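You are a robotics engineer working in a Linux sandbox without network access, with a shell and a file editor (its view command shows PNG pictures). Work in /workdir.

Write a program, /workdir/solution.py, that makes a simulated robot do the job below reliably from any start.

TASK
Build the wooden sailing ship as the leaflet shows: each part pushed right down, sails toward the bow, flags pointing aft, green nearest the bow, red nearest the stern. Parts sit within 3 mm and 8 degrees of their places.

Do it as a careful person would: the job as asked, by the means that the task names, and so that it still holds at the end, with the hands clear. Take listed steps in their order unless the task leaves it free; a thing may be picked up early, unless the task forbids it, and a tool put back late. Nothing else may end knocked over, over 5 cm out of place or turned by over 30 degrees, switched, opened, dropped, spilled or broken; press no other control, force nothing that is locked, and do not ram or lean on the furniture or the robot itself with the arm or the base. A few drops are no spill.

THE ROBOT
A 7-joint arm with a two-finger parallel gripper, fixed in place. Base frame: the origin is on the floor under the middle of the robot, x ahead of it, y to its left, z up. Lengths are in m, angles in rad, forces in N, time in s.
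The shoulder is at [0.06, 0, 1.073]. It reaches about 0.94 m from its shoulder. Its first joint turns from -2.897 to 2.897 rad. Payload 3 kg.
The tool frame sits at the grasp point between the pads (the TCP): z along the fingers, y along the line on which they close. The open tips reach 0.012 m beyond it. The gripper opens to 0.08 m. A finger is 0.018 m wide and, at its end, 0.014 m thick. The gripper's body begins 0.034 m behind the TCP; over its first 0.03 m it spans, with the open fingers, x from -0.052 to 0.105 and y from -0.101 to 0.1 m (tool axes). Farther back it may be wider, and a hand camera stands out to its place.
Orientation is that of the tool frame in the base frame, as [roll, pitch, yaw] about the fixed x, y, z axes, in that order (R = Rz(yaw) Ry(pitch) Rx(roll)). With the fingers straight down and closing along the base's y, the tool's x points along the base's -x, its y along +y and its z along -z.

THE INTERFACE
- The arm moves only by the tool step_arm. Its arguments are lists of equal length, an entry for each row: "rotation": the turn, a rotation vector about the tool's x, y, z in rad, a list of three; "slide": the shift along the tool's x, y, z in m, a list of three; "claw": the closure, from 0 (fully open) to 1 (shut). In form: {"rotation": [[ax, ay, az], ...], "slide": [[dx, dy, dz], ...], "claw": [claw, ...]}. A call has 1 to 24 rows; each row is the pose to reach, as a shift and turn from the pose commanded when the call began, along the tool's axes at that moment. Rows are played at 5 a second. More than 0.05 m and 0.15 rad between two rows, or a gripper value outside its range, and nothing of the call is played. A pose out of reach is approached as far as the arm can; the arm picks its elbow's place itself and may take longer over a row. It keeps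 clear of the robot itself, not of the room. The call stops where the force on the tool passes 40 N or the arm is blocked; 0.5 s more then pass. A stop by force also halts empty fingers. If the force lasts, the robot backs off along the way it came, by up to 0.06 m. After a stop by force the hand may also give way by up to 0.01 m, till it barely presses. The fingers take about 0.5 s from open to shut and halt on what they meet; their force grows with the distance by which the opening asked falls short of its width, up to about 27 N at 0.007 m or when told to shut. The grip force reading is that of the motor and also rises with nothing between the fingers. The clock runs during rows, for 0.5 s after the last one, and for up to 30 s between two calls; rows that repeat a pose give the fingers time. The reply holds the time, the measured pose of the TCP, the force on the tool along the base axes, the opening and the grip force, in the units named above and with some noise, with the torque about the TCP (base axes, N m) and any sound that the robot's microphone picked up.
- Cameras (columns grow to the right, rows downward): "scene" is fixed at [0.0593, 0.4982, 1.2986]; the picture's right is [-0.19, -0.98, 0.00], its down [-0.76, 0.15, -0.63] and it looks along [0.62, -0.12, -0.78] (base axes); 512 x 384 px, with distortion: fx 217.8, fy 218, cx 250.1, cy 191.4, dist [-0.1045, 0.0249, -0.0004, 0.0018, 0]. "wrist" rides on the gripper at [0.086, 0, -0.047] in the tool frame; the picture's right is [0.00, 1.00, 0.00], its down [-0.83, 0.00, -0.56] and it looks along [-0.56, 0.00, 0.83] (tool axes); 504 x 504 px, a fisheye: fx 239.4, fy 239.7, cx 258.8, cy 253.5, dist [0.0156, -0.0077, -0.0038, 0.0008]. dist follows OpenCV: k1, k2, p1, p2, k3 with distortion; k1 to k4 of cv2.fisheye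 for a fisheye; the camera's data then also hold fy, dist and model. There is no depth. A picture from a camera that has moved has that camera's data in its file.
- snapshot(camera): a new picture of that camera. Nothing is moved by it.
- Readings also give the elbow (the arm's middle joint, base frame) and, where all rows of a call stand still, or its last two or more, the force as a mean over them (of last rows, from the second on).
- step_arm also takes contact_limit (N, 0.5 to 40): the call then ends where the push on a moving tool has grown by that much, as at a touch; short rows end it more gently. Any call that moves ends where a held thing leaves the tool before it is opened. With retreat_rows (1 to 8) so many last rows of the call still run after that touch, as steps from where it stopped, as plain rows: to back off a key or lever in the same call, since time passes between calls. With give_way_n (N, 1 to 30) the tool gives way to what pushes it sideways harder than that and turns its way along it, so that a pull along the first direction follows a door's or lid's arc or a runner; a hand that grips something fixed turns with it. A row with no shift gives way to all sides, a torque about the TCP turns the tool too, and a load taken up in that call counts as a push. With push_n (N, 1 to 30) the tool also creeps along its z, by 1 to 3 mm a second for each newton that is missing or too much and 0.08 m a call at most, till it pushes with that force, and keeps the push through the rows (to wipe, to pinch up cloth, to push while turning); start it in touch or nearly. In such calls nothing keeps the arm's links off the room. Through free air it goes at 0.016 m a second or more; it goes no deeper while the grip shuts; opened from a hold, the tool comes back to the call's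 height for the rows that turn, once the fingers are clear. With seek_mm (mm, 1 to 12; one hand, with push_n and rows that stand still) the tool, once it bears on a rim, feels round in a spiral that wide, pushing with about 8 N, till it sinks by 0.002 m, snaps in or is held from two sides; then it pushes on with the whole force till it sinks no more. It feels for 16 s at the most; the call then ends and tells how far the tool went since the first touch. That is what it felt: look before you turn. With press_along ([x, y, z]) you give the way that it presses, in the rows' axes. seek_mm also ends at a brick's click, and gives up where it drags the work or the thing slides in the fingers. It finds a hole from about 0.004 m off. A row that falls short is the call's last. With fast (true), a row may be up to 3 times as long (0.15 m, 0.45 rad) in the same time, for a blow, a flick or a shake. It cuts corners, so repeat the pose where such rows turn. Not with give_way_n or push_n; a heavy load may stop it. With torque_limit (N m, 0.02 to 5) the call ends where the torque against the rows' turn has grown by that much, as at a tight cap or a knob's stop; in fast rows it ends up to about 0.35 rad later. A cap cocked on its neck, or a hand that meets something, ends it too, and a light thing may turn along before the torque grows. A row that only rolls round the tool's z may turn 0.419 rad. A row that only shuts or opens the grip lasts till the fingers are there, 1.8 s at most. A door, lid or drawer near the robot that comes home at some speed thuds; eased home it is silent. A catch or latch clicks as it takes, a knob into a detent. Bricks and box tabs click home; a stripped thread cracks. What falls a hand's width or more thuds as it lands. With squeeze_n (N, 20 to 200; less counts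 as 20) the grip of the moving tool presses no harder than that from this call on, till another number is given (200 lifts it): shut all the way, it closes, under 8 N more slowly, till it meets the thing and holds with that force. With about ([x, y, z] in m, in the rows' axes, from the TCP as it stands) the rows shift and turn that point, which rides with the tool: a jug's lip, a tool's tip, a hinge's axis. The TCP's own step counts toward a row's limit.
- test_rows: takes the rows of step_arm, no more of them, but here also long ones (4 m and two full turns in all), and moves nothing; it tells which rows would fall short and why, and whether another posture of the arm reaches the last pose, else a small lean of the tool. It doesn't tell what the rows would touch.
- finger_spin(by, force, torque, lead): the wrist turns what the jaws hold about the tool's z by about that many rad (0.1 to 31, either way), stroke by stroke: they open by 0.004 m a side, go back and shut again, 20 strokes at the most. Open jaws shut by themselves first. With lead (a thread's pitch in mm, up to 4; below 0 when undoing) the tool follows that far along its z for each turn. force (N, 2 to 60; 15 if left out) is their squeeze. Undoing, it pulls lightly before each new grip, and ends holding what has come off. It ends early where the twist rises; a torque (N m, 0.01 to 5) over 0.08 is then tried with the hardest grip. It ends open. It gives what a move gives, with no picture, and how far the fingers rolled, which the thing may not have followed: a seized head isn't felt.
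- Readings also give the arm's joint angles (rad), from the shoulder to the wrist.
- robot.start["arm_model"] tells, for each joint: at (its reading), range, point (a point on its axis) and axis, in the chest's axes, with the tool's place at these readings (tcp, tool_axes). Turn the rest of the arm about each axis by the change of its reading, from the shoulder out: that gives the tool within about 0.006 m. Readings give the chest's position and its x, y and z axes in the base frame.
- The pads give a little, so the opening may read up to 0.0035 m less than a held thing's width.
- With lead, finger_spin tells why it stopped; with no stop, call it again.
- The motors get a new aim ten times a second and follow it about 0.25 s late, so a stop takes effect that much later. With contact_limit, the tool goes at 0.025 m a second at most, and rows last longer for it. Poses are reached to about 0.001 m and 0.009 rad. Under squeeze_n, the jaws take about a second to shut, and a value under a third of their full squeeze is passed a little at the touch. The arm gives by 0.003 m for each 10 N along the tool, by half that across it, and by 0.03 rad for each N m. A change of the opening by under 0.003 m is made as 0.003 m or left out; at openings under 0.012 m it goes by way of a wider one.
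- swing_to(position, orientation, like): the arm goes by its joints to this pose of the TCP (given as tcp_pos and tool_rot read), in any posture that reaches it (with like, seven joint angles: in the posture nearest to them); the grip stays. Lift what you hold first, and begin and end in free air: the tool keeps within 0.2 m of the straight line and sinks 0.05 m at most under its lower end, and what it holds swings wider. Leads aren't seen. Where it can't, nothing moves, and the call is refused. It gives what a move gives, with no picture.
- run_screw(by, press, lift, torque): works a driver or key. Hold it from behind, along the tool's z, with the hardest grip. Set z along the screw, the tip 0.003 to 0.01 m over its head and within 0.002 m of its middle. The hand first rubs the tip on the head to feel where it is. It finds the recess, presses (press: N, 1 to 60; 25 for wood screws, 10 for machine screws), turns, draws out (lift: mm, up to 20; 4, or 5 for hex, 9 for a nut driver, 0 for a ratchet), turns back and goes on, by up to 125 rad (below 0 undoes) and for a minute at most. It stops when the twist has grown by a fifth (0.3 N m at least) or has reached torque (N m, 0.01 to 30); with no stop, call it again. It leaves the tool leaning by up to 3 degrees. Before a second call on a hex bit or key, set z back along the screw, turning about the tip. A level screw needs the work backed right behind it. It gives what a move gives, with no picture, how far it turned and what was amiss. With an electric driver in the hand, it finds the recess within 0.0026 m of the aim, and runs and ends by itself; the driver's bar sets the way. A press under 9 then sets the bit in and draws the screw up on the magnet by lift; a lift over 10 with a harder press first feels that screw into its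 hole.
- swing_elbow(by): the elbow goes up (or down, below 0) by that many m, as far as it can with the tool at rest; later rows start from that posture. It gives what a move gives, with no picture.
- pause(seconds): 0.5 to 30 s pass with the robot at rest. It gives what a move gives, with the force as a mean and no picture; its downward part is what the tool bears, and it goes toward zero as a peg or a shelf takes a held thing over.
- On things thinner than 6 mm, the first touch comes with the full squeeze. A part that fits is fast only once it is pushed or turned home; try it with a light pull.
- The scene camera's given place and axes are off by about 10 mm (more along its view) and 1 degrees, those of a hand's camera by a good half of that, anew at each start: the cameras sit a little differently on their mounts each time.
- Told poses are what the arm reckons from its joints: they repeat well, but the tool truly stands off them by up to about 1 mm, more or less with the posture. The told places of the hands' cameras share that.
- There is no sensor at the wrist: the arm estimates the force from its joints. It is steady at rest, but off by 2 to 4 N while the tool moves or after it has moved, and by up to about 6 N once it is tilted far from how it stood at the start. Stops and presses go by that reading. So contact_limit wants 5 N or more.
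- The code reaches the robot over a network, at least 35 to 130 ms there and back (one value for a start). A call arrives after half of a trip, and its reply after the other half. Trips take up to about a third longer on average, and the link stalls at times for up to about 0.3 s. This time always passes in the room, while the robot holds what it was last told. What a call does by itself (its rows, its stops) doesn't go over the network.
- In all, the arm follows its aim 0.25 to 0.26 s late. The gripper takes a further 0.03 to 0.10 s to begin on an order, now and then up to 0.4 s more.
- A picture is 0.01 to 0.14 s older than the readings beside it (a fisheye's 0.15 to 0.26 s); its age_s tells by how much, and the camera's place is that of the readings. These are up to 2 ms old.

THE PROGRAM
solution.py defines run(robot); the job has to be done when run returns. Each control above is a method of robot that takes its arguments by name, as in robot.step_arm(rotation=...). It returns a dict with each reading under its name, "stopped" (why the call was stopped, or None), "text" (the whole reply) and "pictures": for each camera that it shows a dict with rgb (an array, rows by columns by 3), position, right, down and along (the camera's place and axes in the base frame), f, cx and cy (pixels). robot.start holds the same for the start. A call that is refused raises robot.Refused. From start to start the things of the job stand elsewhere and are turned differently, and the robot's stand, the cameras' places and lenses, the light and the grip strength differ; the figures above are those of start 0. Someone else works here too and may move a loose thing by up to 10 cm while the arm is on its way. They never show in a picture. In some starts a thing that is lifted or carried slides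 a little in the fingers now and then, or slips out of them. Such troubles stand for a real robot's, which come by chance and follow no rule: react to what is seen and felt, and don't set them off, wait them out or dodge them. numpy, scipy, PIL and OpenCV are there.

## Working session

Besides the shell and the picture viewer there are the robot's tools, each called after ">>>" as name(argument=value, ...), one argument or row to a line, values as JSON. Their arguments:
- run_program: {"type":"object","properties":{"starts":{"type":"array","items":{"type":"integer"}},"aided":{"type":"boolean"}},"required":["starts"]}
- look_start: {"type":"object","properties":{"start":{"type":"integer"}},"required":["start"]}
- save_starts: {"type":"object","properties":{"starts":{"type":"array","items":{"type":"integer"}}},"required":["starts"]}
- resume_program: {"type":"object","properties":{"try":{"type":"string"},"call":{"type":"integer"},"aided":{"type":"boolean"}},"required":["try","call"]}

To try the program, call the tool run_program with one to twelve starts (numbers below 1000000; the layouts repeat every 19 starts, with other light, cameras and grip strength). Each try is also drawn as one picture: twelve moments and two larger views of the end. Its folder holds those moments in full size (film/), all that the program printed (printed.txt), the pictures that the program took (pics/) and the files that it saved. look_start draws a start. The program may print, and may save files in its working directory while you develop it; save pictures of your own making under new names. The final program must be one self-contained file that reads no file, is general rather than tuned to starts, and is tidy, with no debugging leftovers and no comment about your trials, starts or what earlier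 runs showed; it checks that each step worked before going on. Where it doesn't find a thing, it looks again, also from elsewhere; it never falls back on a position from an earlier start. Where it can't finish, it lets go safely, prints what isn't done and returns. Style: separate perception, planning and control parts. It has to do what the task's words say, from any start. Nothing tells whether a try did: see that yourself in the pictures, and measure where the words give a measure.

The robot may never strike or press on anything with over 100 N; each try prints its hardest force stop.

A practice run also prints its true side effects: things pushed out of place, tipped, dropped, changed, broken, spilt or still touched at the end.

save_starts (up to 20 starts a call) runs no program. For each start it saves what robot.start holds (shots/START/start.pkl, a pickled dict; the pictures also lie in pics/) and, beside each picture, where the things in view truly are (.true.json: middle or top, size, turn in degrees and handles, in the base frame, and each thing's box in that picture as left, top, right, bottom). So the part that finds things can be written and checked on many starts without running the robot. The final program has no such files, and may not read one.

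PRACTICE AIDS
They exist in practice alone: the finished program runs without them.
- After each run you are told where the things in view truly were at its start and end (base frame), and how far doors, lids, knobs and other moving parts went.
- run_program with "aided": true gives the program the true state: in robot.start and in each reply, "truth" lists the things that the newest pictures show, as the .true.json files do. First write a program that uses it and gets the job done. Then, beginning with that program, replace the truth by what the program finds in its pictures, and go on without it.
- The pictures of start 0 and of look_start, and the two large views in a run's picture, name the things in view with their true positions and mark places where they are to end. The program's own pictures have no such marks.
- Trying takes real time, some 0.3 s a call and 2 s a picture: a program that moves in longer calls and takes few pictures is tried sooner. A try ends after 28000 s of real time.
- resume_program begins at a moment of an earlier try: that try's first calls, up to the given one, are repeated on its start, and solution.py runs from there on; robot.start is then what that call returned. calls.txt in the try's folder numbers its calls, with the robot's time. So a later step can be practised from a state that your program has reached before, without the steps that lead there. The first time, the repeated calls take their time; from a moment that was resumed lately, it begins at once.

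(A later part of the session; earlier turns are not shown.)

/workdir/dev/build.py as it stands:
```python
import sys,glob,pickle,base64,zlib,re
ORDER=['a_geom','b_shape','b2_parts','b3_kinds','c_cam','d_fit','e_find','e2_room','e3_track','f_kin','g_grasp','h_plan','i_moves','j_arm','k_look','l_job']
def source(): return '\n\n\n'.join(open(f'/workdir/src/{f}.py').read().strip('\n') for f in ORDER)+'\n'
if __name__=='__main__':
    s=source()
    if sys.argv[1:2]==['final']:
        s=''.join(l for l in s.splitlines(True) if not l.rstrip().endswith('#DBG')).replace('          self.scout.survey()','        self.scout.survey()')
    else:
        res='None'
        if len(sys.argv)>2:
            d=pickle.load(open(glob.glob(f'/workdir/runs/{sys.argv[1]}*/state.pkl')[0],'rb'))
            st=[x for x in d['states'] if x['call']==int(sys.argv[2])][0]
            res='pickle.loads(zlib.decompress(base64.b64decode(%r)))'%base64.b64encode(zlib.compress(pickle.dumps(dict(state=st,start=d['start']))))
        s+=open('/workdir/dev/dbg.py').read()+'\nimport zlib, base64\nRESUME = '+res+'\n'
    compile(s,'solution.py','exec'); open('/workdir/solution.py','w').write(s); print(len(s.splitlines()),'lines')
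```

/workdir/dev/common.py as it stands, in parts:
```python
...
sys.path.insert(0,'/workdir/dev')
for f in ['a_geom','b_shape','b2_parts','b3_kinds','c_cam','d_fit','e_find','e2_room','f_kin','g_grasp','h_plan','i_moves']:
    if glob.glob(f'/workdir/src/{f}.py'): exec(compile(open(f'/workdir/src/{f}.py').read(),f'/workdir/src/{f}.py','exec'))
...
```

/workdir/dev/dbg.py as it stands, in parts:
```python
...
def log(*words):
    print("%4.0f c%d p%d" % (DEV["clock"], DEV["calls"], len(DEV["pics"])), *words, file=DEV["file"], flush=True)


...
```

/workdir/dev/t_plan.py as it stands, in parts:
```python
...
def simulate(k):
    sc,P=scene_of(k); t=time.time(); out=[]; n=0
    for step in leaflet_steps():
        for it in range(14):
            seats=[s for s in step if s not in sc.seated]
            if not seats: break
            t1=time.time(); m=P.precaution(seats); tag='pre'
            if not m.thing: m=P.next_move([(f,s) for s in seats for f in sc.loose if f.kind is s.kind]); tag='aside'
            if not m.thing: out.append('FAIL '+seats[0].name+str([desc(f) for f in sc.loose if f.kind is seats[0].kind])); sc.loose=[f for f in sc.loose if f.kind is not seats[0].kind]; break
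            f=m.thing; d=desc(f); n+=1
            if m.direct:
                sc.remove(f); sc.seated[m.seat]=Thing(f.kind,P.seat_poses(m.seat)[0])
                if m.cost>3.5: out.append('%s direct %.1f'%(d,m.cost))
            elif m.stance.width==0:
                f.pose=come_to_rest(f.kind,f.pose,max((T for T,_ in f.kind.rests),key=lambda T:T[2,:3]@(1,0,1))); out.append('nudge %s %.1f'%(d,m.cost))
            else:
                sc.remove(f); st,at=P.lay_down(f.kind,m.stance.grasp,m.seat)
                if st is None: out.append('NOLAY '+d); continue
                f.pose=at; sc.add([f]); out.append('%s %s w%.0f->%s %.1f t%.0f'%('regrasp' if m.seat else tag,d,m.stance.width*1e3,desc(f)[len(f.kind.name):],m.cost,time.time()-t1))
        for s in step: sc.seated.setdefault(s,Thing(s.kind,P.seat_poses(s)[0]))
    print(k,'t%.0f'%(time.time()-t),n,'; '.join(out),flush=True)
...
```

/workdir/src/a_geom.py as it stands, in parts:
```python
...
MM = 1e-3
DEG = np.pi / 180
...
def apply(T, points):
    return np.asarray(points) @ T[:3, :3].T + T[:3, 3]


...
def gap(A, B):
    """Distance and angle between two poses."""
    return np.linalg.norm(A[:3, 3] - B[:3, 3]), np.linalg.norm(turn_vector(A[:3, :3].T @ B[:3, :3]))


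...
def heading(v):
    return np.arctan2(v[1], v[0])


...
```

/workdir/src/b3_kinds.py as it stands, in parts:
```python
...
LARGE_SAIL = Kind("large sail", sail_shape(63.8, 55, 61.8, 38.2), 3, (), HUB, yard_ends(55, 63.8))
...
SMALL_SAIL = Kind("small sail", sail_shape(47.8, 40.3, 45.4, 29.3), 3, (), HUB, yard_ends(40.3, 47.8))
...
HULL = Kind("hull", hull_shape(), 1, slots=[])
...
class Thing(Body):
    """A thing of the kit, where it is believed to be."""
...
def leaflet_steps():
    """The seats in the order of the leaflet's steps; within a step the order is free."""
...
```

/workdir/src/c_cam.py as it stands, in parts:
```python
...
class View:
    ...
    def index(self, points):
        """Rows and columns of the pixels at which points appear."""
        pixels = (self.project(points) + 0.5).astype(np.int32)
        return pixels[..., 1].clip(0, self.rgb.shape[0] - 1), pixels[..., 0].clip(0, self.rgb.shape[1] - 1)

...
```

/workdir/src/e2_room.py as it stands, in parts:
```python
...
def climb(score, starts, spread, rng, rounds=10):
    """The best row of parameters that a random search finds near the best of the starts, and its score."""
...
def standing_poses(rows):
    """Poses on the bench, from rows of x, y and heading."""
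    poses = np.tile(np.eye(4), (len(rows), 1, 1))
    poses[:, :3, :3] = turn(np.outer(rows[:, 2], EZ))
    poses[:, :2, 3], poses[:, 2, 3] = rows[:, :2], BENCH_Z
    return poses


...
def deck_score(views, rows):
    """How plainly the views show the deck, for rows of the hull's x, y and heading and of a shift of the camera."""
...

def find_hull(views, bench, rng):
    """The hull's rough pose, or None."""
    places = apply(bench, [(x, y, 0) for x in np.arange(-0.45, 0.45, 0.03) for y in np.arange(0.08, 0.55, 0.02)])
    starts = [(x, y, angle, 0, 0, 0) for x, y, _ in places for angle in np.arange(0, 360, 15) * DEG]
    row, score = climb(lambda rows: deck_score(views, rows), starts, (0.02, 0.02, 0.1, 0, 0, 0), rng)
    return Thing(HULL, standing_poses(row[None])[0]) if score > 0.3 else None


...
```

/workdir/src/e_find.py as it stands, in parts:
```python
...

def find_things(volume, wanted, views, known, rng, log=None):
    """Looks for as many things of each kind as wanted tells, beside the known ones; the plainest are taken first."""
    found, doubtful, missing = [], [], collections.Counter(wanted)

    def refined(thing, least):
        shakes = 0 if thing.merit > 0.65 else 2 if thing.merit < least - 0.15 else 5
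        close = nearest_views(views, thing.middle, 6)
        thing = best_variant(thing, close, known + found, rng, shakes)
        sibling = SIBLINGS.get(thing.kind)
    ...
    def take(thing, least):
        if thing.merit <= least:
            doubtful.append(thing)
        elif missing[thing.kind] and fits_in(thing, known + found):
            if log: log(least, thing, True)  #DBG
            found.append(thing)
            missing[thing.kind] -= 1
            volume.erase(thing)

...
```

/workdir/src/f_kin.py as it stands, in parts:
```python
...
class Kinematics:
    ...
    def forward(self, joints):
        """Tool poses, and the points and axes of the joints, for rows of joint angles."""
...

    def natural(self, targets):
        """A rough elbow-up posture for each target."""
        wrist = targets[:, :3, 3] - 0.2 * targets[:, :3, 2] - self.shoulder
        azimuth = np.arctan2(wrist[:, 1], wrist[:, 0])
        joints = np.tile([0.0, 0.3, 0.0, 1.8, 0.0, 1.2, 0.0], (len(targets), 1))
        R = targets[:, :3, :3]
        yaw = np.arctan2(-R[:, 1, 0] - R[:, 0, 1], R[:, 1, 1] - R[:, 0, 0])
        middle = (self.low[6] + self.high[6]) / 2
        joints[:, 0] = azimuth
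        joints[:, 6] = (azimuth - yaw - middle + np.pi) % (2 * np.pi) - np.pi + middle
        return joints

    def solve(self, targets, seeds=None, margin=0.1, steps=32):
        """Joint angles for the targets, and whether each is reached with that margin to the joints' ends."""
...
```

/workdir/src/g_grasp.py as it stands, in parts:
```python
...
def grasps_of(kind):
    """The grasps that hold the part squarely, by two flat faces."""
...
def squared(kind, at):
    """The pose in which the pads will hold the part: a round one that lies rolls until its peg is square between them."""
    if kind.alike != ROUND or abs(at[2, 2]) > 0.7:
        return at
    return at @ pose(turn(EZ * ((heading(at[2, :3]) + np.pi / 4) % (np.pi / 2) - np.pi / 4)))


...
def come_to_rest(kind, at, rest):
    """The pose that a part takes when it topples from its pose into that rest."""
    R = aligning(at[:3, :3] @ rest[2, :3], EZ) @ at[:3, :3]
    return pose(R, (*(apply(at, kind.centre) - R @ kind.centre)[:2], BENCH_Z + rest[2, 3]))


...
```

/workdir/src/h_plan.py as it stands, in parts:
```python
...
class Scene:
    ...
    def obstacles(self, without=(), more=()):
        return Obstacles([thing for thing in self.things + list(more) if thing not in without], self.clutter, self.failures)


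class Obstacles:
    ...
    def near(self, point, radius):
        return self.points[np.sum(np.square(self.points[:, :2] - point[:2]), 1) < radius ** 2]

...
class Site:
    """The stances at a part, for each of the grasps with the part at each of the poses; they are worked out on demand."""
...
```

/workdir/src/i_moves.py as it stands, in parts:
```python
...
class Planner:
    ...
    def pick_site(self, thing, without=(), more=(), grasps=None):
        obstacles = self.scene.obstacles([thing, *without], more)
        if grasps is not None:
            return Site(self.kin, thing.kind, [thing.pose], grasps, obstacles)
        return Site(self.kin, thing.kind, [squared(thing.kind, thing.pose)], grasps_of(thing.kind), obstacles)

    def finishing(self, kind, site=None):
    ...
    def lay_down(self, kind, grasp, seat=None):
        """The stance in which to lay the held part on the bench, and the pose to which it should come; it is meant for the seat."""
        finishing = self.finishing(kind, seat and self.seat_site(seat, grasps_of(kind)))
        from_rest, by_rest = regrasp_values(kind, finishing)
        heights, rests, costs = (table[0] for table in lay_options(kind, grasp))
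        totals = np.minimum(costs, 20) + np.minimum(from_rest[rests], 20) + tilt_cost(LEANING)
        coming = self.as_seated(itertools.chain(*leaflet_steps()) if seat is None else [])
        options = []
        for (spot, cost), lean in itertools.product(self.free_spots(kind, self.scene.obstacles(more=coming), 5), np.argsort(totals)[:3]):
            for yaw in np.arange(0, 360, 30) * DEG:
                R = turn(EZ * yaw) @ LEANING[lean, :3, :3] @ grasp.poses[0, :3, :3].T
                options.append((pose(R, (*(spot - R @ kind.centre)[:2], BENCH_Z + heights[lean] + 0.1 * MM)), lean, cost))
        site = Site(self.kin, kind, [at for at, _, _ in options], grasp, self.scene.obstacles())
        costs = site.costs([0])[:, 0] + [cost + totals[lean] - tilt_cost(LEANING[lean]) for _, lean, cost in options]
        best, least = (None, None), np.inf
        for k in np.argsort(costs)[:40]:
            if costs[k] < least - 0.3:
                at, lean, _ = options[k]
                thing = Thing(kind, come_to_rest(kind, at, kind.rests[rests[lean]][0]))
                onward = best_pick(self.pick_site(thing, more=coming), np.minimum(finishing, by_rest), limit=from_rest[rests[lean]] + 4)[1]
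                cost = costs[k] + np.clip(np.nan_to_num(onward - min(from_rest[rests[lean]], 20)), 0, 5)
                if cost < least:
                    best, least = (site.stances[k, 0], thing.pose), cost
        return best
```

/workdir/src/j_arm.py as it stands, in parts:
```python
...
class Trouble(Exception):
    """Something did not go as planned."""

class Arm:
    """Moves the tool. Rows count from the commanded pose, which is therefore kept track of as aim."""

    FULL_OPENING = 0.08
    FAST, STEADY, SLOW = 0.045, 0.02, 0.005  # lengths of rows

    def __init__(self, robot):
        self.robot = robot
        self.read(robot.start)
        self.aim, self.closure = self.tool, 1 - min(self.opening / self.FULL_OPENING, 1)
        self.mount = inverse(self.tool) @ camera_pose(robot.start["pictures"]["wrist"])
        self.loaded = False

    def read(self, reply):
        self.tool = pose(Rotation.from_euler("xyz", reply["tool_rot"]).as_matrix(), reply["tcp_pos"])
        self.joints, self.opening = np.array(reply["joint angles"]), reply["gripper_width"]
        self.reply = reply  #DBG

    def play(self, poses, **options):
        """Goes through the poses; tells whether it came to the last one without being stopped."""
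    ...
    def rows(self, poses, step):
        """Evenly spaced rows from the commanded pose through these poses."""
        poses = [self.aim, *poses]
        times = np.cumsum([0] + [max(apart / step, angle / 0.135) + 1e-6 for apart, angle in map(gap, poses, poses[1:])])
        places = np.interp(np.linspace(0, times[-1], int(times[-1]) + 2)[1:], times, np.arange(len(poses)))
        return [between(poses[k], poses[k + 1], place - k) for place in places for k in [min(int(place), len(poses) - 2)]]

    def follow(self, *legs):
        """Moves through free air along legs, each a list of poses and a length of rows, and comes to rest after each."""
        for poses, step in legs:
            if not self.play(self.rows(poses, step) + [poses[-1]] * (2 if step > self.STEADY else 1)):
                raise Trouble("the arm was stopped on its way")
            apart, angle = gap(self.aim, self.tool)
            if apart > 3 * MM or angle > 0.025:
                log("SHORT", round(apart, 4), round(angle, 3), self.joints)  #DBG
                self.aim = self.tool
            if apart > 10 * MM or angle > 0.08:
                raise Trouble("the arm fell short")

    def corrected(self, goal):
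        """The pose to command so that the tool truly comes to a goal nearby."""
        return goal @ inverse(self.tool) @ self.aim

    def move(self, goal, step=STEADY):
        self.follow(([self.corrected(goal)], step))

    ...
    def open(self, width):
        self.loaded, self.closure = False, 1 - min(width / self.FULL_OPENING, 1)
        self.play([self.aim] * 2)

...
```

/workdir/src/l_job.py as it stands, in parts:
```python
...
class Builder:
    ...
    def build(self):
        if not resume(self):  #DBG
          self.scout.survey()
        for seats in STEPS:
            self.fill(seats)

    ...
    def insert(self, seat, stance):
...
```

```bash
cd /workdir && python - <<'E'
def rep(f,a,b):
    s=open(f'src/{f}.py').read(); assert a in s,(f,a); open(f'src/{f}.py','w').write(s.replace(a,b))
s=open('src/j_arm.py').read()
i=s.index('    def follow('); j=s.index('    def corrected(')
s=s[:i]+'''    def follow(self, poses, step):
        """Moves through free air along the poses and comes to rest."""
        if not self.play(self.rows(poses, step) + [poses[-1]] * (2 if step > self.STEADY else 1)):
            raise Trouble("the arm was stopped on its way")
        apart, angle = gap(self.aim, self.tool)
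        if apart > 3 * MM or angle > 0.025:
            log("SHORT", round(apart, 4), round(angle, 3), self.joints)  #DBG
            self.aim = self.tool
        if apart > 10 * MM or angle > 0.08:
            raise FellShort("the arm fell short")

'''+s[j:]
s=s.replace("self.follow(([self.corrected(goal)], step))","self.follow([self.corrected(goal)], step)")
s=s.replace('''    FAST, STEADY, SLOW = 0.045, 0.02, 0.005''','''    FAST, STEADY, GENTLE, SLOW = 0.045, 0.02, 0.01, 0.005''')
s=s.replace('''class Arm:''','''class FellShort(Trouble):
    """The arm did not come to where it was sent."""


class Stuck(Exception):
    """The job cannot be finished."""


class Arm:''')
open('src/j_arm.py','w').write(s)
rep('f_kin','''    def natural(self, targets):''','''    def elbow_sag(self, joints):
        """How much lower the elbow is than in the natural posture for the same pose of the tool."""
        natural = self.solve(self.forward(joints[None])[0], joints)[0][0]
        elbows = self.forward(np.array([natural, joints]))[1][:, 3, 2]
        return elbows[0] - elbows[1]

    def natural(self, targets):''')
rep('e2_room','''def find_hull(views, bench, rng):
    """The hull's rough pose, or None."""
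    places = apply(bench, [(x, y, 0) for x in np.arange(-0.45, 0.45, 0.03) for y in np.arange(0.08, 0.55, 0.02)])
    starts = [(x, y, angle, 0, 0, 0) for x, y, _ in places for angle in np.arange(0, 360, 15) * DEG]
    row, score = climb(lambda rows: deck_score(views, rows), starts, (0.02, 0.02, 0.1, 0, 0, 0), rng)
    return Thing(HULL, standing_poses(row[None])[0]) if score > 0.3 else None
''','''def find_hull(views, bench, rng, near=None):
    """The hull's rough pose, anywhere on the bench or near an earlier pose; or None."""
    if near is None:
        places, angles = apply(bench, np.mgrid[-0.45:0.45:0.03, 0.08:0.55:0.02, 0:1].reshape(3, -1).T), np.arange(0, 360, 15) * DEG
    else:
        places, angles = apply(near, np.mgrid[-0.13:0.14:0.02, -0.13:0.14:0.01, 0:1].reshape(3, -1).T), np.arange(-48, 49, 6) * DEG + heading(near[:3, 0])
    starts = [(x, y, angle, 0, 0, 0) for x, y, _ in places for angle in angles]
    row, score = climb(lambda rows: deck_score(views, rows), starts, (0.02, 0.02, 0.1, 0, 0, 0), rng)
    return Thing(HULL, standing_poses(row[None])[0]) if score > (0.3 if near is None else 0.1) else None
''')
s=open('src/b3_kinds.py').read()+'\n\nSTEPS = leaflet_steps()\n'; open('src/b3_kinds.py','w').write(s)
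rep('i_moves','itertools.chain(*leaflet_steps())','itertools.chain(*STEPS)')
rep('i_moves','''        obstacles = self.scene.obstacles([thing, *without], more)
        if grasps is not None:
            return Site(self.kin, thing.kind, [thing.pose], grasps, obstacles)
        return Site(self.kin, thing.kind, [squared(thing.kind, thing.pose)], grasps_of(thing.kind), obstacles)
''','''        grasps = grasps_of(thing.kind) if grasps is None else grasps
        return Site(self.kin, thing.kind, [thing.pose], grasps, self.scene.obstacles([thing, *without], more))
''')
rep('i_moves','thing = Thing(kind, come_to_rest(kind, at, kind.rests[rests[lean]][0]))','thing = Thing(kind, squared(kind, come_to_rest(kind, at, kind.rests[rests[lean]][0])))')
rep('e_find',', known, rng, log=None):',', known, rng):')
rep('e_find','            if log: log(least, thing, True)  #DBG\n','')
E
sed -i "s/'e2_room','f_kin'/'e2_room','e3_track','f_kin'/" dev/common.py; sed -i 's/for step in leaflet_steps()/for step in STEPS/' dev/t_plan.py
python dev/build.py; python - <<'E'
import sys; sys.path.insert(0,'/workdir/dev')
from common import *
for k in (SMALL_SAIL,LARGE_SAIL):
    print(k.centre*1e3,[( int(np.degrees(np.arctan2(-T[2,0],T[2,2]))),int(np.degrees(np.arcsin(T[2,1]))),round(m/DEG,1)) for T,m in k.rests])
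E
cat tmp/o1 tmp/o2 | tail -n +4 | cut -c1-400
```

```text
2551 lines
[4.58679733 0.1052984  4.5627424 ] [(-76, 33, np.float64(2.3)), (-89, -32, np.float64(10.0)), (-76, -33, np.float64(2.4)), (-89, 32, np.float64(9.9)), (-42, 0, np.float64(35.7)), (89, 0, np.float64(13.8)), (-89, 0, np.float64(12.0)), (180, 0, np.float64(24.0)), (152, 0, np.float64(3.7)), (104, 0, np.float64(0.5))]
[ 6.11524385 -0.00861008  3.25045414] [(-79, 25, np.float64(0.8)), (-89, -24, np.float64(3.3)), (-79, -25, np.float64(0.8)), (-89, 24, np.float64(3.3)), (180, -2, np.float64(14.6)), (44, -83, np.float64(1.5)), (-180, 2, np.float64(14.6)), (164, 1, np.float64(0.6)), (44, 83, np.float64(1.5)), (-49, 0, np.float64(32.0)), (89, 0, np.float64(24.1)), (-89, 0, np.float64(8.0)), (152, 0, np.float64(16.2))]
6 t54 25 aside large sail w18-> a-49 r0 11.9 t3; regrasp lifeboat w39-> 6.4 t7; regrasp cannon w37-> 5.6 t7; regrasp cannon w25-> 6.3 t6; regrasp large sail a-51 r0 w19-> a-49 r0 9.5 t5; green flag direct 4.6
8 t27 20 helm direct 4.0; regrasp cannon w36-> 5.6 t6; FAIL cannon to port[]; small sail a-43 r0 direct 5.2; red flag direct 5.0
1 t38 23 regrasp helm w23-> 6.3 t10; regrasp large sail a-165 r8 w18-> a89 r0 13.2 t5; large sail a89 r0 direct 4.0; regrasp small sail a-43 r0 w18-> a-42 r0 5.2 t3
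3 t93 25 aside large sail w18-> a-49 r0 11.8 t15; regrasp lifeboat w59-> 6.0 t8; regrasp cannon w41-> 6.2 t6; large sail a-49 r0 direct 3.6; regrasp large sail a-50 r0 w18-> a-49 r0 8.6 t9; topmast direct 4.1; regrasp small sail a-43 r0 w18-> a-42 r0 7.3 t7
5 t70 23 regrasp lifeboat w39-> 5.4 t13; regrasp helm w27-> 5.4 t8; nudge small sail a-90 r32 5.2; yellow flag direct 4.3; green flag direct 6.4
```

>>> run_program(
  starts=[38],
  aided=true,
)

```text
start 38: the program ran to its end; ended at 1295 s after 1090 calls; force stops 0; side effects: none; picture: runs/013_start38/film.png
truly, at the start (base frame, m): ship hull middle [0.642, 0.427, 0.791], turned -41.0 degrees; ship cabin middle [0.364, 0.34, 0.759], turned 2.0 degrees; ship helm middle [0.425, 0.28, 0.759], turned -10.0 degrees; lifeboat middle [0.599, 0.156, 0.748], turned 35.0 degrees; model cannon middle [0.268, 0.394, 0.751], turned 77.0 degrees; model cannon middle [0.716, -0.062, 0.751], turned 5.0 degrees; short mast middle [0.446, 0.719, 0.803], turned -63.0 degrees; large sail middle [0.235, 0.64, 0.784], turned -35.0 degrees; topmast middle [0.475, 0.234, 0.783], turned -21.0 degrees; small sail middle [0.587, 0.169, 0.756], turned 80.0 degrees; red flag middle [0.614, 0.308, 0.758], turned -151.0 degrees; long mast middle [0.424, 0.764, 0.813], turned -63.0 degrees; large sail middle [0.28, 0.609, 0.784], turned -35.0 degrees; topmast middle [0.796, 0.197, 0.783], turned 24.0 degrees; small sail middle [0.716, 0.06, 0.779], turned -45.0 degrees; yellow flag middle [0.428, 0.418, 0.758], turned 174.0 degrees
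truly, at the end (base frame, m): ship hull middle [0.642, 0.429, 0.791], turned -40.0 degrees; ship cabin middle [0.506, 0.544, 0.829], turned -40.0 degrees; ship helm middle [0.515, 0.536, 0.859], turned -39.0 degrees; lifeboat middle [0.587, 0.476, 0.818], turned 140.0 degrees; model cannon middle [0.645, 0.39, 0.821], turned -40.0 degrees; model cannon middle [0.682, 0.433, 0.821], turned 141.0 degrees; short mast middle [0.551, 0.506, 0.851], turned -127.0 degrees; large sail middle [0.554, 0.504, 0.866], turned -35.0 degrees; topmast middle [0.551, 0.506, 0.936], turned 53.0 degrees; small sail middle [0.605, 0.215, 0.748], turned 150.0 degrees; red flag middle [0.571, 0.243, 0.747], turned 115.0 degrees; long mast middle [0.624, 0.445, 0.861], turned -129.0 degrees; large sail middle [0.627, 0.443, 0.886], turned -35.0 degrees; small sail middle [0.616, 0.339, 0.762], turned -136.0 degrees; yellow flag middle [0.428, 0.418, 0.758], turned 174.0 degrees; short mast middle [0.708, 0.382, 0.858], turned -40.0 degrees
Stopped, as a part could not be found, taken or fitted.
Not fitted: small sail at the stern, green flag, yellow flag, red flag
```

View /workdir/runs/013_start38/film.png

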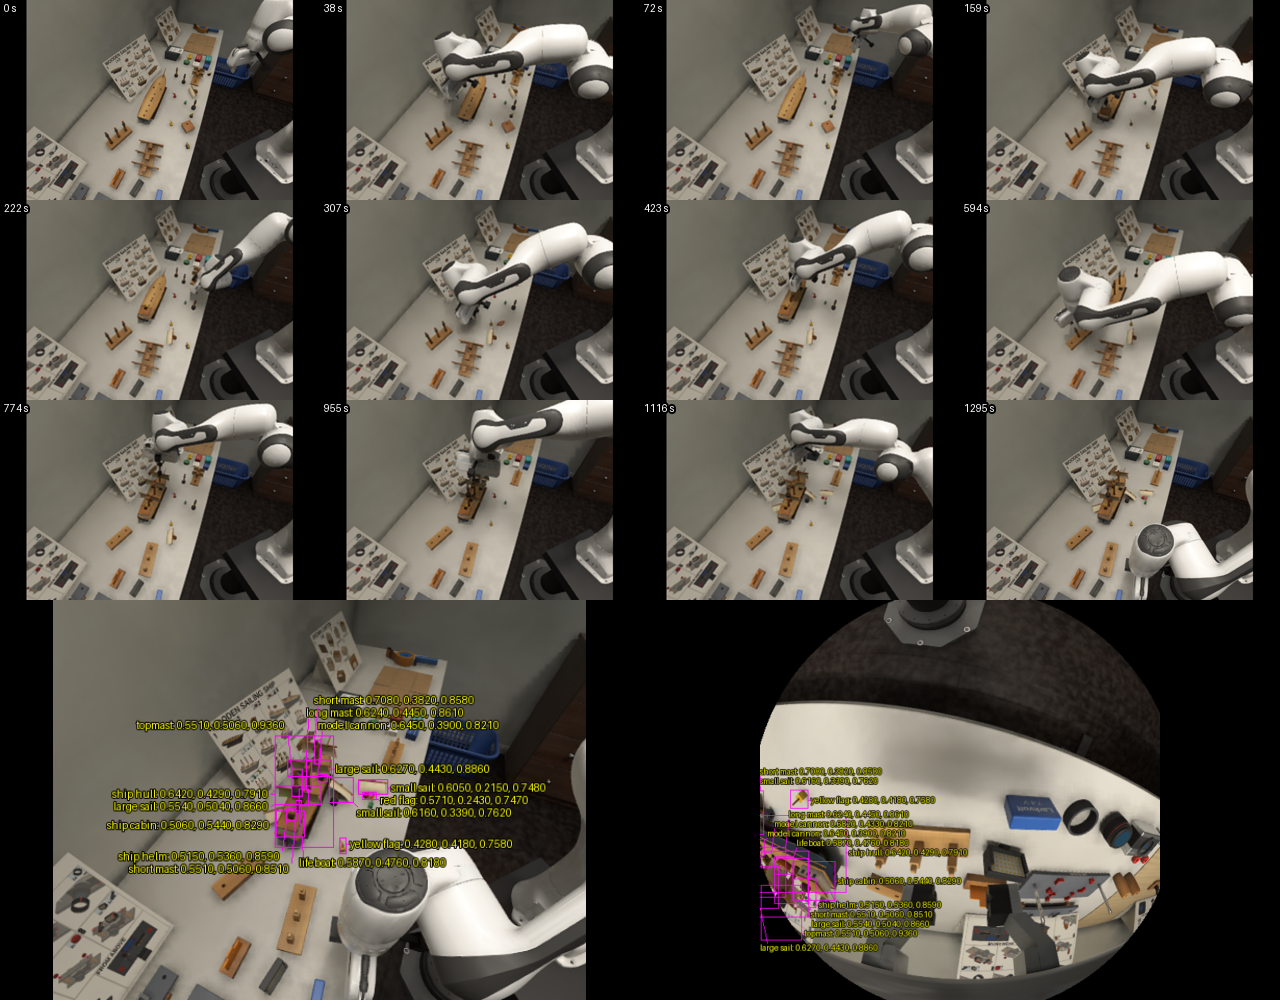

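```bash
cd /workdir
grep -v checkpoint runs/013_start38/log.txt | head -150 | cut -c1-190
```

```text
   0 c0 p0 /workdir/runs/013_start38 2 True
  26 c18 p9 hull 0.84 [623.1 442.4 739.9|0.0 0.0 -40.6] [3.0 -8.4 5.9|0.1 -0.2 -0.2]
  26 c18 p9   elbow [ 0.241  0.944  0.686  1.182 -0.583  1.223 -3.   ]
  72 c62 p30 found 23 lacking []
  72 c62 p30 MOVE cabin@364,339 -> cabin direct 0.1 w58 tilt 0
 106 c67 p32   seen 0.70 [-0.1 -0.2 -0.1|0.0 -0.0 -0.3] truth[0. 1. 1.] yaw0 tilt0
 112 c73 p34   at part 0.70 [0.1 -0.1 0.2|-0.0 0.0 0.1] tool [0.4 -0.3 -0.2|-0.0 0.2 0.2] [-1.2, 2.4, 1.3]
 117 c77 p35   held 0.62 open 57.3 square [-0.3 0.3 -0.4|0.1 -0.5 -0.1]
 121 c81 p37   base 0.74 [-0.1 -0.0 -0.1|-0.0 0.1 0.0] held 0.71 [-0.1 0.2 -0.2|-0.1 -0.0 -0.0]
 124 c85 p38   base 0.82 [0.1 -0.1 0.0|-0.0 0.0 -0.0] held 0.73 [0.0 0.2 -0.2|-0.2 0.0 -0.0]
 125 c86 p38   above [-0.1 0.1 10.4|0.2 -0.3 -0.3]
 127 c87 p38   press 6 short -0.9 [-0.2  0.6] [-0.5, 1.9, 0.6] True
 128 c88 p38   press 15 short -1.1 [-0.2  0.7] [-1.7, 1.6, 1.9] True
 135 c95 p40   SEATED cabin 0.71 [0.2 0.2 -0.7|0.0 -0.1 -0.2] truth[1. 1. 0.] yaw-0 tilt0
 135 c95 p40 MOVE helm@425,280 -> helm direct 1.4 w16 tilt 18
 140 c99 p42   seen 0.61 [-0.6 0.2 -0.6|0.0 0.0 2.3] truth[0. 0. 1.] yaw-2 tilt0
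 147 c105 p44   at part 0.53 [0.0 -0.0 0.6|-0.0 -0.3 -1.6] tool [1.0 0.3 -0.2|0.3 0.1 0.2] [-1.0, 2.0, -0.4]
 152 c109 p45   held 0.59 open 15.6 square [-1.8 -0.9 -0.4|-0.2 1.8 -0.1]
 157 c114 p47   base 0.59 [0.1 0.4 0.0|0.7 -0.2 -0.4] held 0.62 [-0.9 -0.9 0.1|-0.1 0.5 -0.2]
 161 c118 p48   slid? 0.35 0.36 [0.9 -2.0 1.4|-3.7 0.1 0.1]
 161 c118 p48   base 0.61 [0.3 0.2 -0.2|0.8 -0.3 -0.1] held 0.35 [-0.4 -0.9 -0.1|-0.1 1.3 -0.2]
 163 c119 p48   above [0.0 0.2 11.0|0.1 0.1 -0.3]
 164 c120 p48   press 6 short 5.7 [0.9 0.4] [-0.3, 2.5, 2.1] True
 167 c124 p49   slid? 0.38 0.41 [0.8 -3.0 2.3|-4.0 0.2 0.2]
 167 c124 p49   base 0.54 [-0.3 -0.2 0.3|0.2 -0.2 -0.1] held 0.38 [-0.6 -0.9 -0.1|-0.1 1.2 -0.2]
 169 c125 p49   above [0.6 1.0 10.5|-0.3 0.0 0.2]
 170 c126 p49   press 6 short -0.6 [1.5 1. ] [0.3, 2.0, 3.5] True
 171 c127 p49   press 15 short -1.3 [1.3 1. ] [2.6, 2.3, 14.6] False
 178 c134 p51   SEATED helm 0.33 [0.0 1.1 0.5|0.7 -1.5 -0.7] truth[1. 2. 0.] yaw-0 tilt0
 178 c134 p51 MOVE small sail a-20 r0@586,166 -> None  4.9 w18 tilt 6
 184 c138 p53   seen 0.56 [0.7 0.3 -1.2|-0.3 0.7 -0.1] truth[1. 2. 0.] yaw0 tilt20
 186 c139 p53 SHORT 0.0031 0.007 [ 0.499  0.445 -0.188  2.199 -0.051  0.56  -1.019]
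 190 c144 p55   at part 0.60 [-0.3 0.3 0.7|0.2 0.1 0.1] tool [0.9 0.1 -0.9|-0.4 -0.0 -0.3] [-0.2, 2.4, -1.0]
 195 c148 p56   held 0.67 open 17.7 square [-0.1 0.3 0.0|0.2 0.6 0.0]
 203 c151 p57   hull 0.61 [-1.6 -2.0 -0.0|0.0 -0.0 0.7]
 214 c161 p59   laid small sail a-42 r0@343,451 0.77 [0.4 -1.3 0.2|-0.1 -0.0 -0.1]
 214 c161 p59 MOVE lifeboat@599,154 -> lifeboat direct 0.6 w23 tilt 18
 219 c165 p61   seen 0.64 [-0.8 -1.2 0.1|0.0 -0.0 0.5] truth[-0.  0. -0.] yaw180 tilt0
 219 c165 p61   hull 0.63 [2.6 0.3 0.0|-0.0 0.0 0.3]
 226 c171 p63   at part 0.58 [0.0 -0.0 -0.0|-0.0 -0.1 -0.0] tool [0.5 -0.3 -0.7|0.1 -0.0 0.2] [0.0, 2.0, 1.5]
 230 c175 p64   slid? 0.37 0.55 [3.6 -0.3 -0.9|-0.1 -5.4 -0.1]
 230 c175 p64   held 0.55 open 21.4 square [1.7 0.3 0.9|-0.0 5.5 0.1]
 235 c177 p65   elbow [ 0.066  0.782  0.686  1.662 -0.084  0.937 -1.791]
 238 c180 p66   hull 0.83 [-0.4 1.5 0.0|-0.0 0.0 -1.3]
 238 c180 p66   base 0.89 [0.0 0.0 0.0|0.0 0.0 -0.0] held 0.51 [0.5 0.1 0.1|0.1 1.1 0.0]
 241 c184 p67   base 0.87 [0.0 -0.1 0.0|-0.0 0.0 -0.0] held 0.55 [0.3 0.1 0.1|0.1 0.4 0.0]
 242 c185 p67   above [-1.2 0.6 10.5|0.1 -0.1 -0.0]
 244 c186 p67   press 6 short 7.9 [-0.6  0.9] [0.4, 0.4, 1.5] True
 247 c190 p68   slid? 0.42 0.48 [5.4 -0.3 1.3|0.2 -0.7 0.1]
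 247 c190 p68   base 0.86 [0.0 0.1 -0.1|0.1 0.0 0.0] held 0.48 [0.0 0.0 0.0|0.0 0.0 0.0]
 248 c191 p68   above [-0.9 0.3 11.5|0.2 -0.3 0.1]
 250 c192 p68   press 6 short 8.8 [-0.2  0.5] [-1.1, 0.0, 1.8] True
 253 c196 p69   base 0.86 [-0.1 -0.1 0.1|-0.0 -0.0 0.0] held 0.46 [-1.2 0.1 0.3|0.0 0.7 -0.1]
 254 c197 p69   above [-0.7 0.5 10.5|-0.0 -0.0 0.1]
 255 c198 p69   press 6 short 8.3 [-0.1  1. ] [-2.3, 2.0, 1.8] True
 258 c202 p70   base 0.86 [-0.1 0.0 -0.0|0.0 -0.0 0.0] held 0.49 [1.0 0.0 0.1|-0.0 0.7 0.0]
 260 c203 p70   above [-0.4 0.6 10.5|-0.1 -0.1 0.1]
 261 c204 p70   press 6 short 7.0 [0.3 0.7] [-1.7, 1.2, 2.0] True
 264 c208 p71   slid? 0.48 0.53 [2.5 -0.0 0.2|-0.0 0.5 -0.1]
 264 c208 p71   base 0.85 [-0.0 0.1 -0.0|0.0 -0.0 0.0] held 0.53 [0.0 0.0 0.0|0.0 0.0 0.0]
 266 c209 p71   above [-0.3 1.0 12.0|0.4 -0.3 0.0]
 267 c210 p71   press 6 short 7.4 [0.2 0.3] [-2.0, -2.4, 2.1] True
 270 c214 p72   base 0.85 [0.1 -0.1 0.2|-0.0 -0.0 -0.0] held 0.50 [-0.4 -0.0 -0.1|-0.1 -0.2 0.0]
 271 c215 p72   above [-0.1 1.0 11.3|0.2 -0.4 0.0]
 272 c216 p72   press 6 short 7.4 [ 0.2 -0. ] [-0.1, -0.7, 3.2] True
 275 c220 p73   base 0.86 [0.0 -0.1 -0.1|-0.0 0.0 -0.0] held 0.50 [-0.3 -0.0 0.0|-0.1 0.0 0.0]
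 276 c221 p73   above [-1.3 0.1 10.7|0.0 -0.0 0.0]
 278 c222 p73   press 6 short 7.3 [-0.1  0.5] [-0.1, 1.0, 2.2] True
 281 c226 p74   base 0.87 [-0.0 -0.0 -0.1|-0.0 0.0 -0.0] held 0.50 [-0.5 -0.0 -0.2|-0.0 -0.3 -0.0]
 282 c227 p74   above [-0.5 0.2 10.5|0.1 0.2 0.1]
 283 c228 p74   press 6 short 7.6 [0.1 0.5] [0.7, 0.7, 2.9] True
 284 c229 p74 TROUBLE the part does not go in
 289 c232 p75   slid? 0.34 0.49 [-1.1 -0.2 1.2|-0.0 2.0 0.1]
 300 c241 p77   laid lifeboat@402,352 0.28 [1.8 -0.2 0.5|0.0 -0.0 -1.0]
 300 c241 p77 search [0.40172119 0.35340497 0.7485    ]
 312 c253 p83 found ['lifeboat@402,362'] lacking []
 312 c253 p83 MOVE lifeboat@402,362 -> lifeboat direct 0.2 w23 tilt 0
 319 c257 p85   seen 0.69 [0.2 -0.1 0.2|-0.0 0.0 0.1] truth[-0.  1. -1.] yaw-0 tilt0
 326 c263 p87   at part 0.60 [0.4 0.0 -0.4|-0.0 -0.0 -0.1] tool [1.1 0.0 -0.6|-0.0 -0.2 0.1] [-0.3, 2.8, 0.9]
 330 c267 p88   slid? 0.31 0.35 [-2.6 0.4 1.6|-0.2 1.5 -0.1]
 330 c267 p88   held 0.31 open 21.4 square [-0.9 0.3 0.2|0.0 0.8 0.0]
 334 c269 p89   slid? 0.43 0.47 [-2.8 0.5 2.0|0.0 0.2 0.4]
 336 c271 p90   slid? 0.41 0.45 [-3.3 0.5 2.1|0.3 0.7 0.4]
 336 c271 p90   base 0.83 [-0.0 -0.0 -0.1|-0.0 0.0 -0.0] held 0.41 [-0.1 0.1 -0.8|-0.2 -0.3 -0.1]
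 340 c275 p91   slid? 0.42 0.43 [-3.2 0.4 2.1|-0.0 0.8 0.3]
 340 c275 p91   base 0.84 [-0.0 0.1 0.0|0.0 0.0 0.0] held 0.42 [-0.5 0.1 -0.7|0.0 -0.1 -0.1]
 342 c276 p91   above [0.4 -0.7 11.4|-0.3 0.3 -0.1]
 344 c277 p91   press 6 short -0.1 [-0.6  0.9] [-1.0, 0.7, 3.4] True
 345 c278 p91   press 15 short -0.2 [-0.6  0.9] [0.9, 0.7, 1.0] True
 350 c284 p93   SEATED lifeboat 0.65 [0.7 0.1 -0.3|-0.8 -1.0 -0.4] truth[ 1. -0. -0.] yaw-0 tilt0
 350 c284 p93 MOVE cannon@269,393 -> cannon to starboard direct 0.4 w16 tilt 0
 356 c288 p95   seen 0.66 [-0.5 0.4 -0.3|0.0 0.0 0.3] truth[-0.  2.  1.] yaw-1 tilt0
 362 c294 p97   at part 0.60 [0.0 -0.1 0.3|-0.1 0.0 -0.2] tool [0.0 1.1 -1.3|0.0 0.0 -0.0] [-0.4, -0.4, 0.0]
 366 c298 p98   slid? 0.42 0.48 [0.3 -0.6 1.1|-0.7 -0.0 -0.3]
 366 c298 p98   held 0.48 open 15.4 square [0.5 -0.3 -0.2|0.0 0.8 0.3]
 373 c302 p100   base 0.71 [0.0 0.0 -0.0|0.0 -0.0 -0.0] held 0.48 [0.2 0.6 0.0|-0.0 -0.3 -0.1]
 376 c306 p101   slid? 0.36 0.45 [-0.5 2.7 -1.2|4.4 -0.0 0.3]
 376 c306 p101   base 0.69 [0.1 -0.1 0.1|0.0 -0.0 -0.0] held 0.45 [0.0 -0.0 0.0|0.0 0.0 0.0]
 378 c307 p101   above [-0.3 1.0 10.5|0.5 0.1 -0.1]
 380 c308 p101   press 6 short 6.8 [0.8 1. ] [-1.2, 0.1, 1.9] True
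 383 c312 p102   slid? 0.40 0.41 [0.1 -0.0 -0.0|-0.1 -0.0 0.3]
 383 c312 p102   base 0.70 [-0.1 0.3 -0.4|0.0 -0.0 -0.0] held 0.40 [0.2 -0.1 -0.1|0.0 0.1 -0.1]
 384 c313 p102   above [0.2 0.4 11.6|0.2 0.0 0.4]
 386 c314 p102   press 6 short 7.2 [0.3 0.3] [-2.5, 2.0, 1.3] True
 389 c318 p103   slid? 0.39 0.40 [0.1 0.1 -0.1|-0.3 -0.1 0.4]
 389 c318 p103   base 0.71 [0.0 -0.2 0.3|0.0 -0.0 -0.0] held 0.39 [0.0 -0.1 -0.0|0.0 -0.0 -0.1]
 390 c319 p103   above [1.0 0.7 11.0|0.2 0.1 -0.1]
 392 c320 p103   press 6 short 6.8 [0.2 0.3] [-1.0, 0.7, 0.4] True
 395 c324 p104   slid? 0.41 0.43 [0.1 0.2 -0.2|-0.2 -0.1 0.3]
 395 c324 p104   base 0.71 [0.0 -0.1 0.1|0.0 -0.0 -0.0] held 0.41 [0.3 -0.1 -0.1|0.0 0.3 -0.1]
 397 c325 p104   above [-0.7 0.9 10.9|-0.1 0.1 -0.1]
 398 c326 p104   press 6 short 6.7 [0.4 1.3] [-0.9, 1.1, 0.6] True
 401 c330 p105   slid? 0.39 0.40 [0.1 0.2 -0.1|-0.0 -0.0 0.3]
 401 c330 p105   base 0.70 [-0.2 0.3 -0.3|-0.0 0.0 -0.0] held 0.39 [0.3 -0.0 -0.2|0.0 0.2 -0.1]
 403 c331 p105   above [0.0 0.2 11.1|0.1 -0.2 0.2]
 404 c332 p105   press 6 short 7.1 [0.5 0.3] [-0.5, 2.0, 2.1] True
 407 c336 p106   slid? 0.39 0.42 [0.1 0.2 -0.2|-0.3 -0.1 0.4]
 407 c336 p106   base 0.71 [0.1 -0.2 0.2|0.0 0.0 0.0] held 0.39 [0.3 -0.1 -0.1|0.0 0.3 -0.1]
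 409 c337 p106   above [-0.4 0.8 10.9|-0.0 -0.2 0.2]
 410 c338 p106   press 6 short 6.9 [-0.2  0. ] [-1.2, 0.9, 0.5] True
 413 c342 p107   slid? 0.41 0.43 [0.1 0.1 -0.0|0.1 -0.1 0.3]
 413 c342 p107   base 0.71 [0.0 0.1 -0.1|0.0 -0.0 -0.0] held 0.41 [0.4 -0.1 -0.2|0.0 0.1 -0.1]
 415 c343 p107   above [-0.6 0.9 10.9|0.2 -0.2 0.2]
 416 c344 p107   press 6 short -0.8 [0.4 0.5] [-0.8, -0.1, 2.1] True
 417 c345 p107   press 15 short -1.2 [0.7 0.4] [-4.5, -0.6, 14.1] False
 425 c352 p109   SEATED cannon to starboard 0.55 [0.0 -0.0 0.2|0.8 -0.4 -0.2] truth[0. 1. 0.] yaw-0 tilt0
 425 c352 p109 MOVE cannon@716,-64 -> cannon to port  5.9 w37 tilt 15
 433 c356 p111   seen 0.64 [-0.1 0.7 -0.2|0.0 0.0 -0.0] truth[1. 1. 1.] yaw1 tilt0
 439 c362 p113   at part 0.65 [0.1 0.0 -0.0|0.1 0.0 0.0] tool [0.0 -0.6 -0.2|0.1 0.1 0.1] [-2.4, 1.8, 4.5]
 442 c364 p113 STOP stopped in row 2: the held thing left the tool; the commanded pose is now the measured one [714.6 -59.5 760.7|-55.9 156.1 7.4]
 442 c364 p113 TROUBLE the arm was stopped on its way
 448 c367 p114   slid? 0.16 0.32 [-3.1 -5.0 -1.0|-12.3 13.7 -0.8]
 460 c377 p116   laid cannon a34 r-29@399,368 0.11 [8.9 9.9 6.5|31.7 50.8 -144.6]
 460 c377 p116 search [0.39411131 0.35737999 0.75066523]
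 472 c389 p122 found ['cannon@407,367'] lacking []
 472 c389 p122 MOVE cannon@407,367 -> cannon to port direct 0.6 w16 tilt 0
 481 c394 p124   seen 0.73 [0.3 -0.8 -0.5|0.0 0.1 -0.8] truth[1. 1. 1.] yaw-0 tilt0
 487 c400 p126   at part 0.61 [0.3 0.4 0.4|-0.0 0.0 -0.4] tool [0.2 1.0 -0.9|0.1 -0.2 0.1] [-2.1, 0.0, 0.5]
 492 c404 p127   held 0.49 open 15.4 square [-1.1 0.0 0.3|-0.0 2.0 -0.1]
 501 c410 p129   base 0.79 [-0.0 -0.4 0.4|0.0 0.1 0.1] held 0.46 [-1.2 0.1 -0.3|0.0 1.8 -0.0]
 504 c414 p130   base 0.77 [-0.0 0.0 -0.2|0.0 -0.0 -0.0] held 0.50 [-0.4 0.2 -1.0|0.0 0.9 -0.0]
 505 c415 p130   above [0.6 -0.9 10.6|-0.2 0.0 0.1]
 507 c416 p130   press 6 short -0.4 [0.5 1. ] [-0.5, 2.5, 1.9] True
 508 c417 p130   press 15 short -0.7 [0.5 0.9] [-3.3, 2.5, 14.5] False
 515 c424 p132   SEATED cannon to port 0.49 [0.3 -0.9 -0.9|0.2 -0.8 -0.0] truth[-1.  1.  0.] yaw-1 tilt0
 515 c424 p132 MOVE short mast@468,674 -> short mast at the bow direct 0.2 w8 tilt 0
 520 c428 p134   seen 0.61 [1.3 0.4 1.3|0.1 0.1 -2.3] truth[-1.  2. -0.] yaw2 tilt0
 526 c434 p136   at part 0.65 [-0.3 0.0 -0.6|-0.0 0.0 -0.3] tool [0.0 0.1 -0.2|0.1 0.4 -0.1] [-2.5, 2.1, 2.0]
 531 c438 p137   slid? 0.73 0.74 [-2.3 0.1 -1.6|0.2 0.5 -0.0]
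 531 c438 p137   held 0.73 open 7.6 square [0.4 0.3 0.9|0.2 -1.7 0.0]
```

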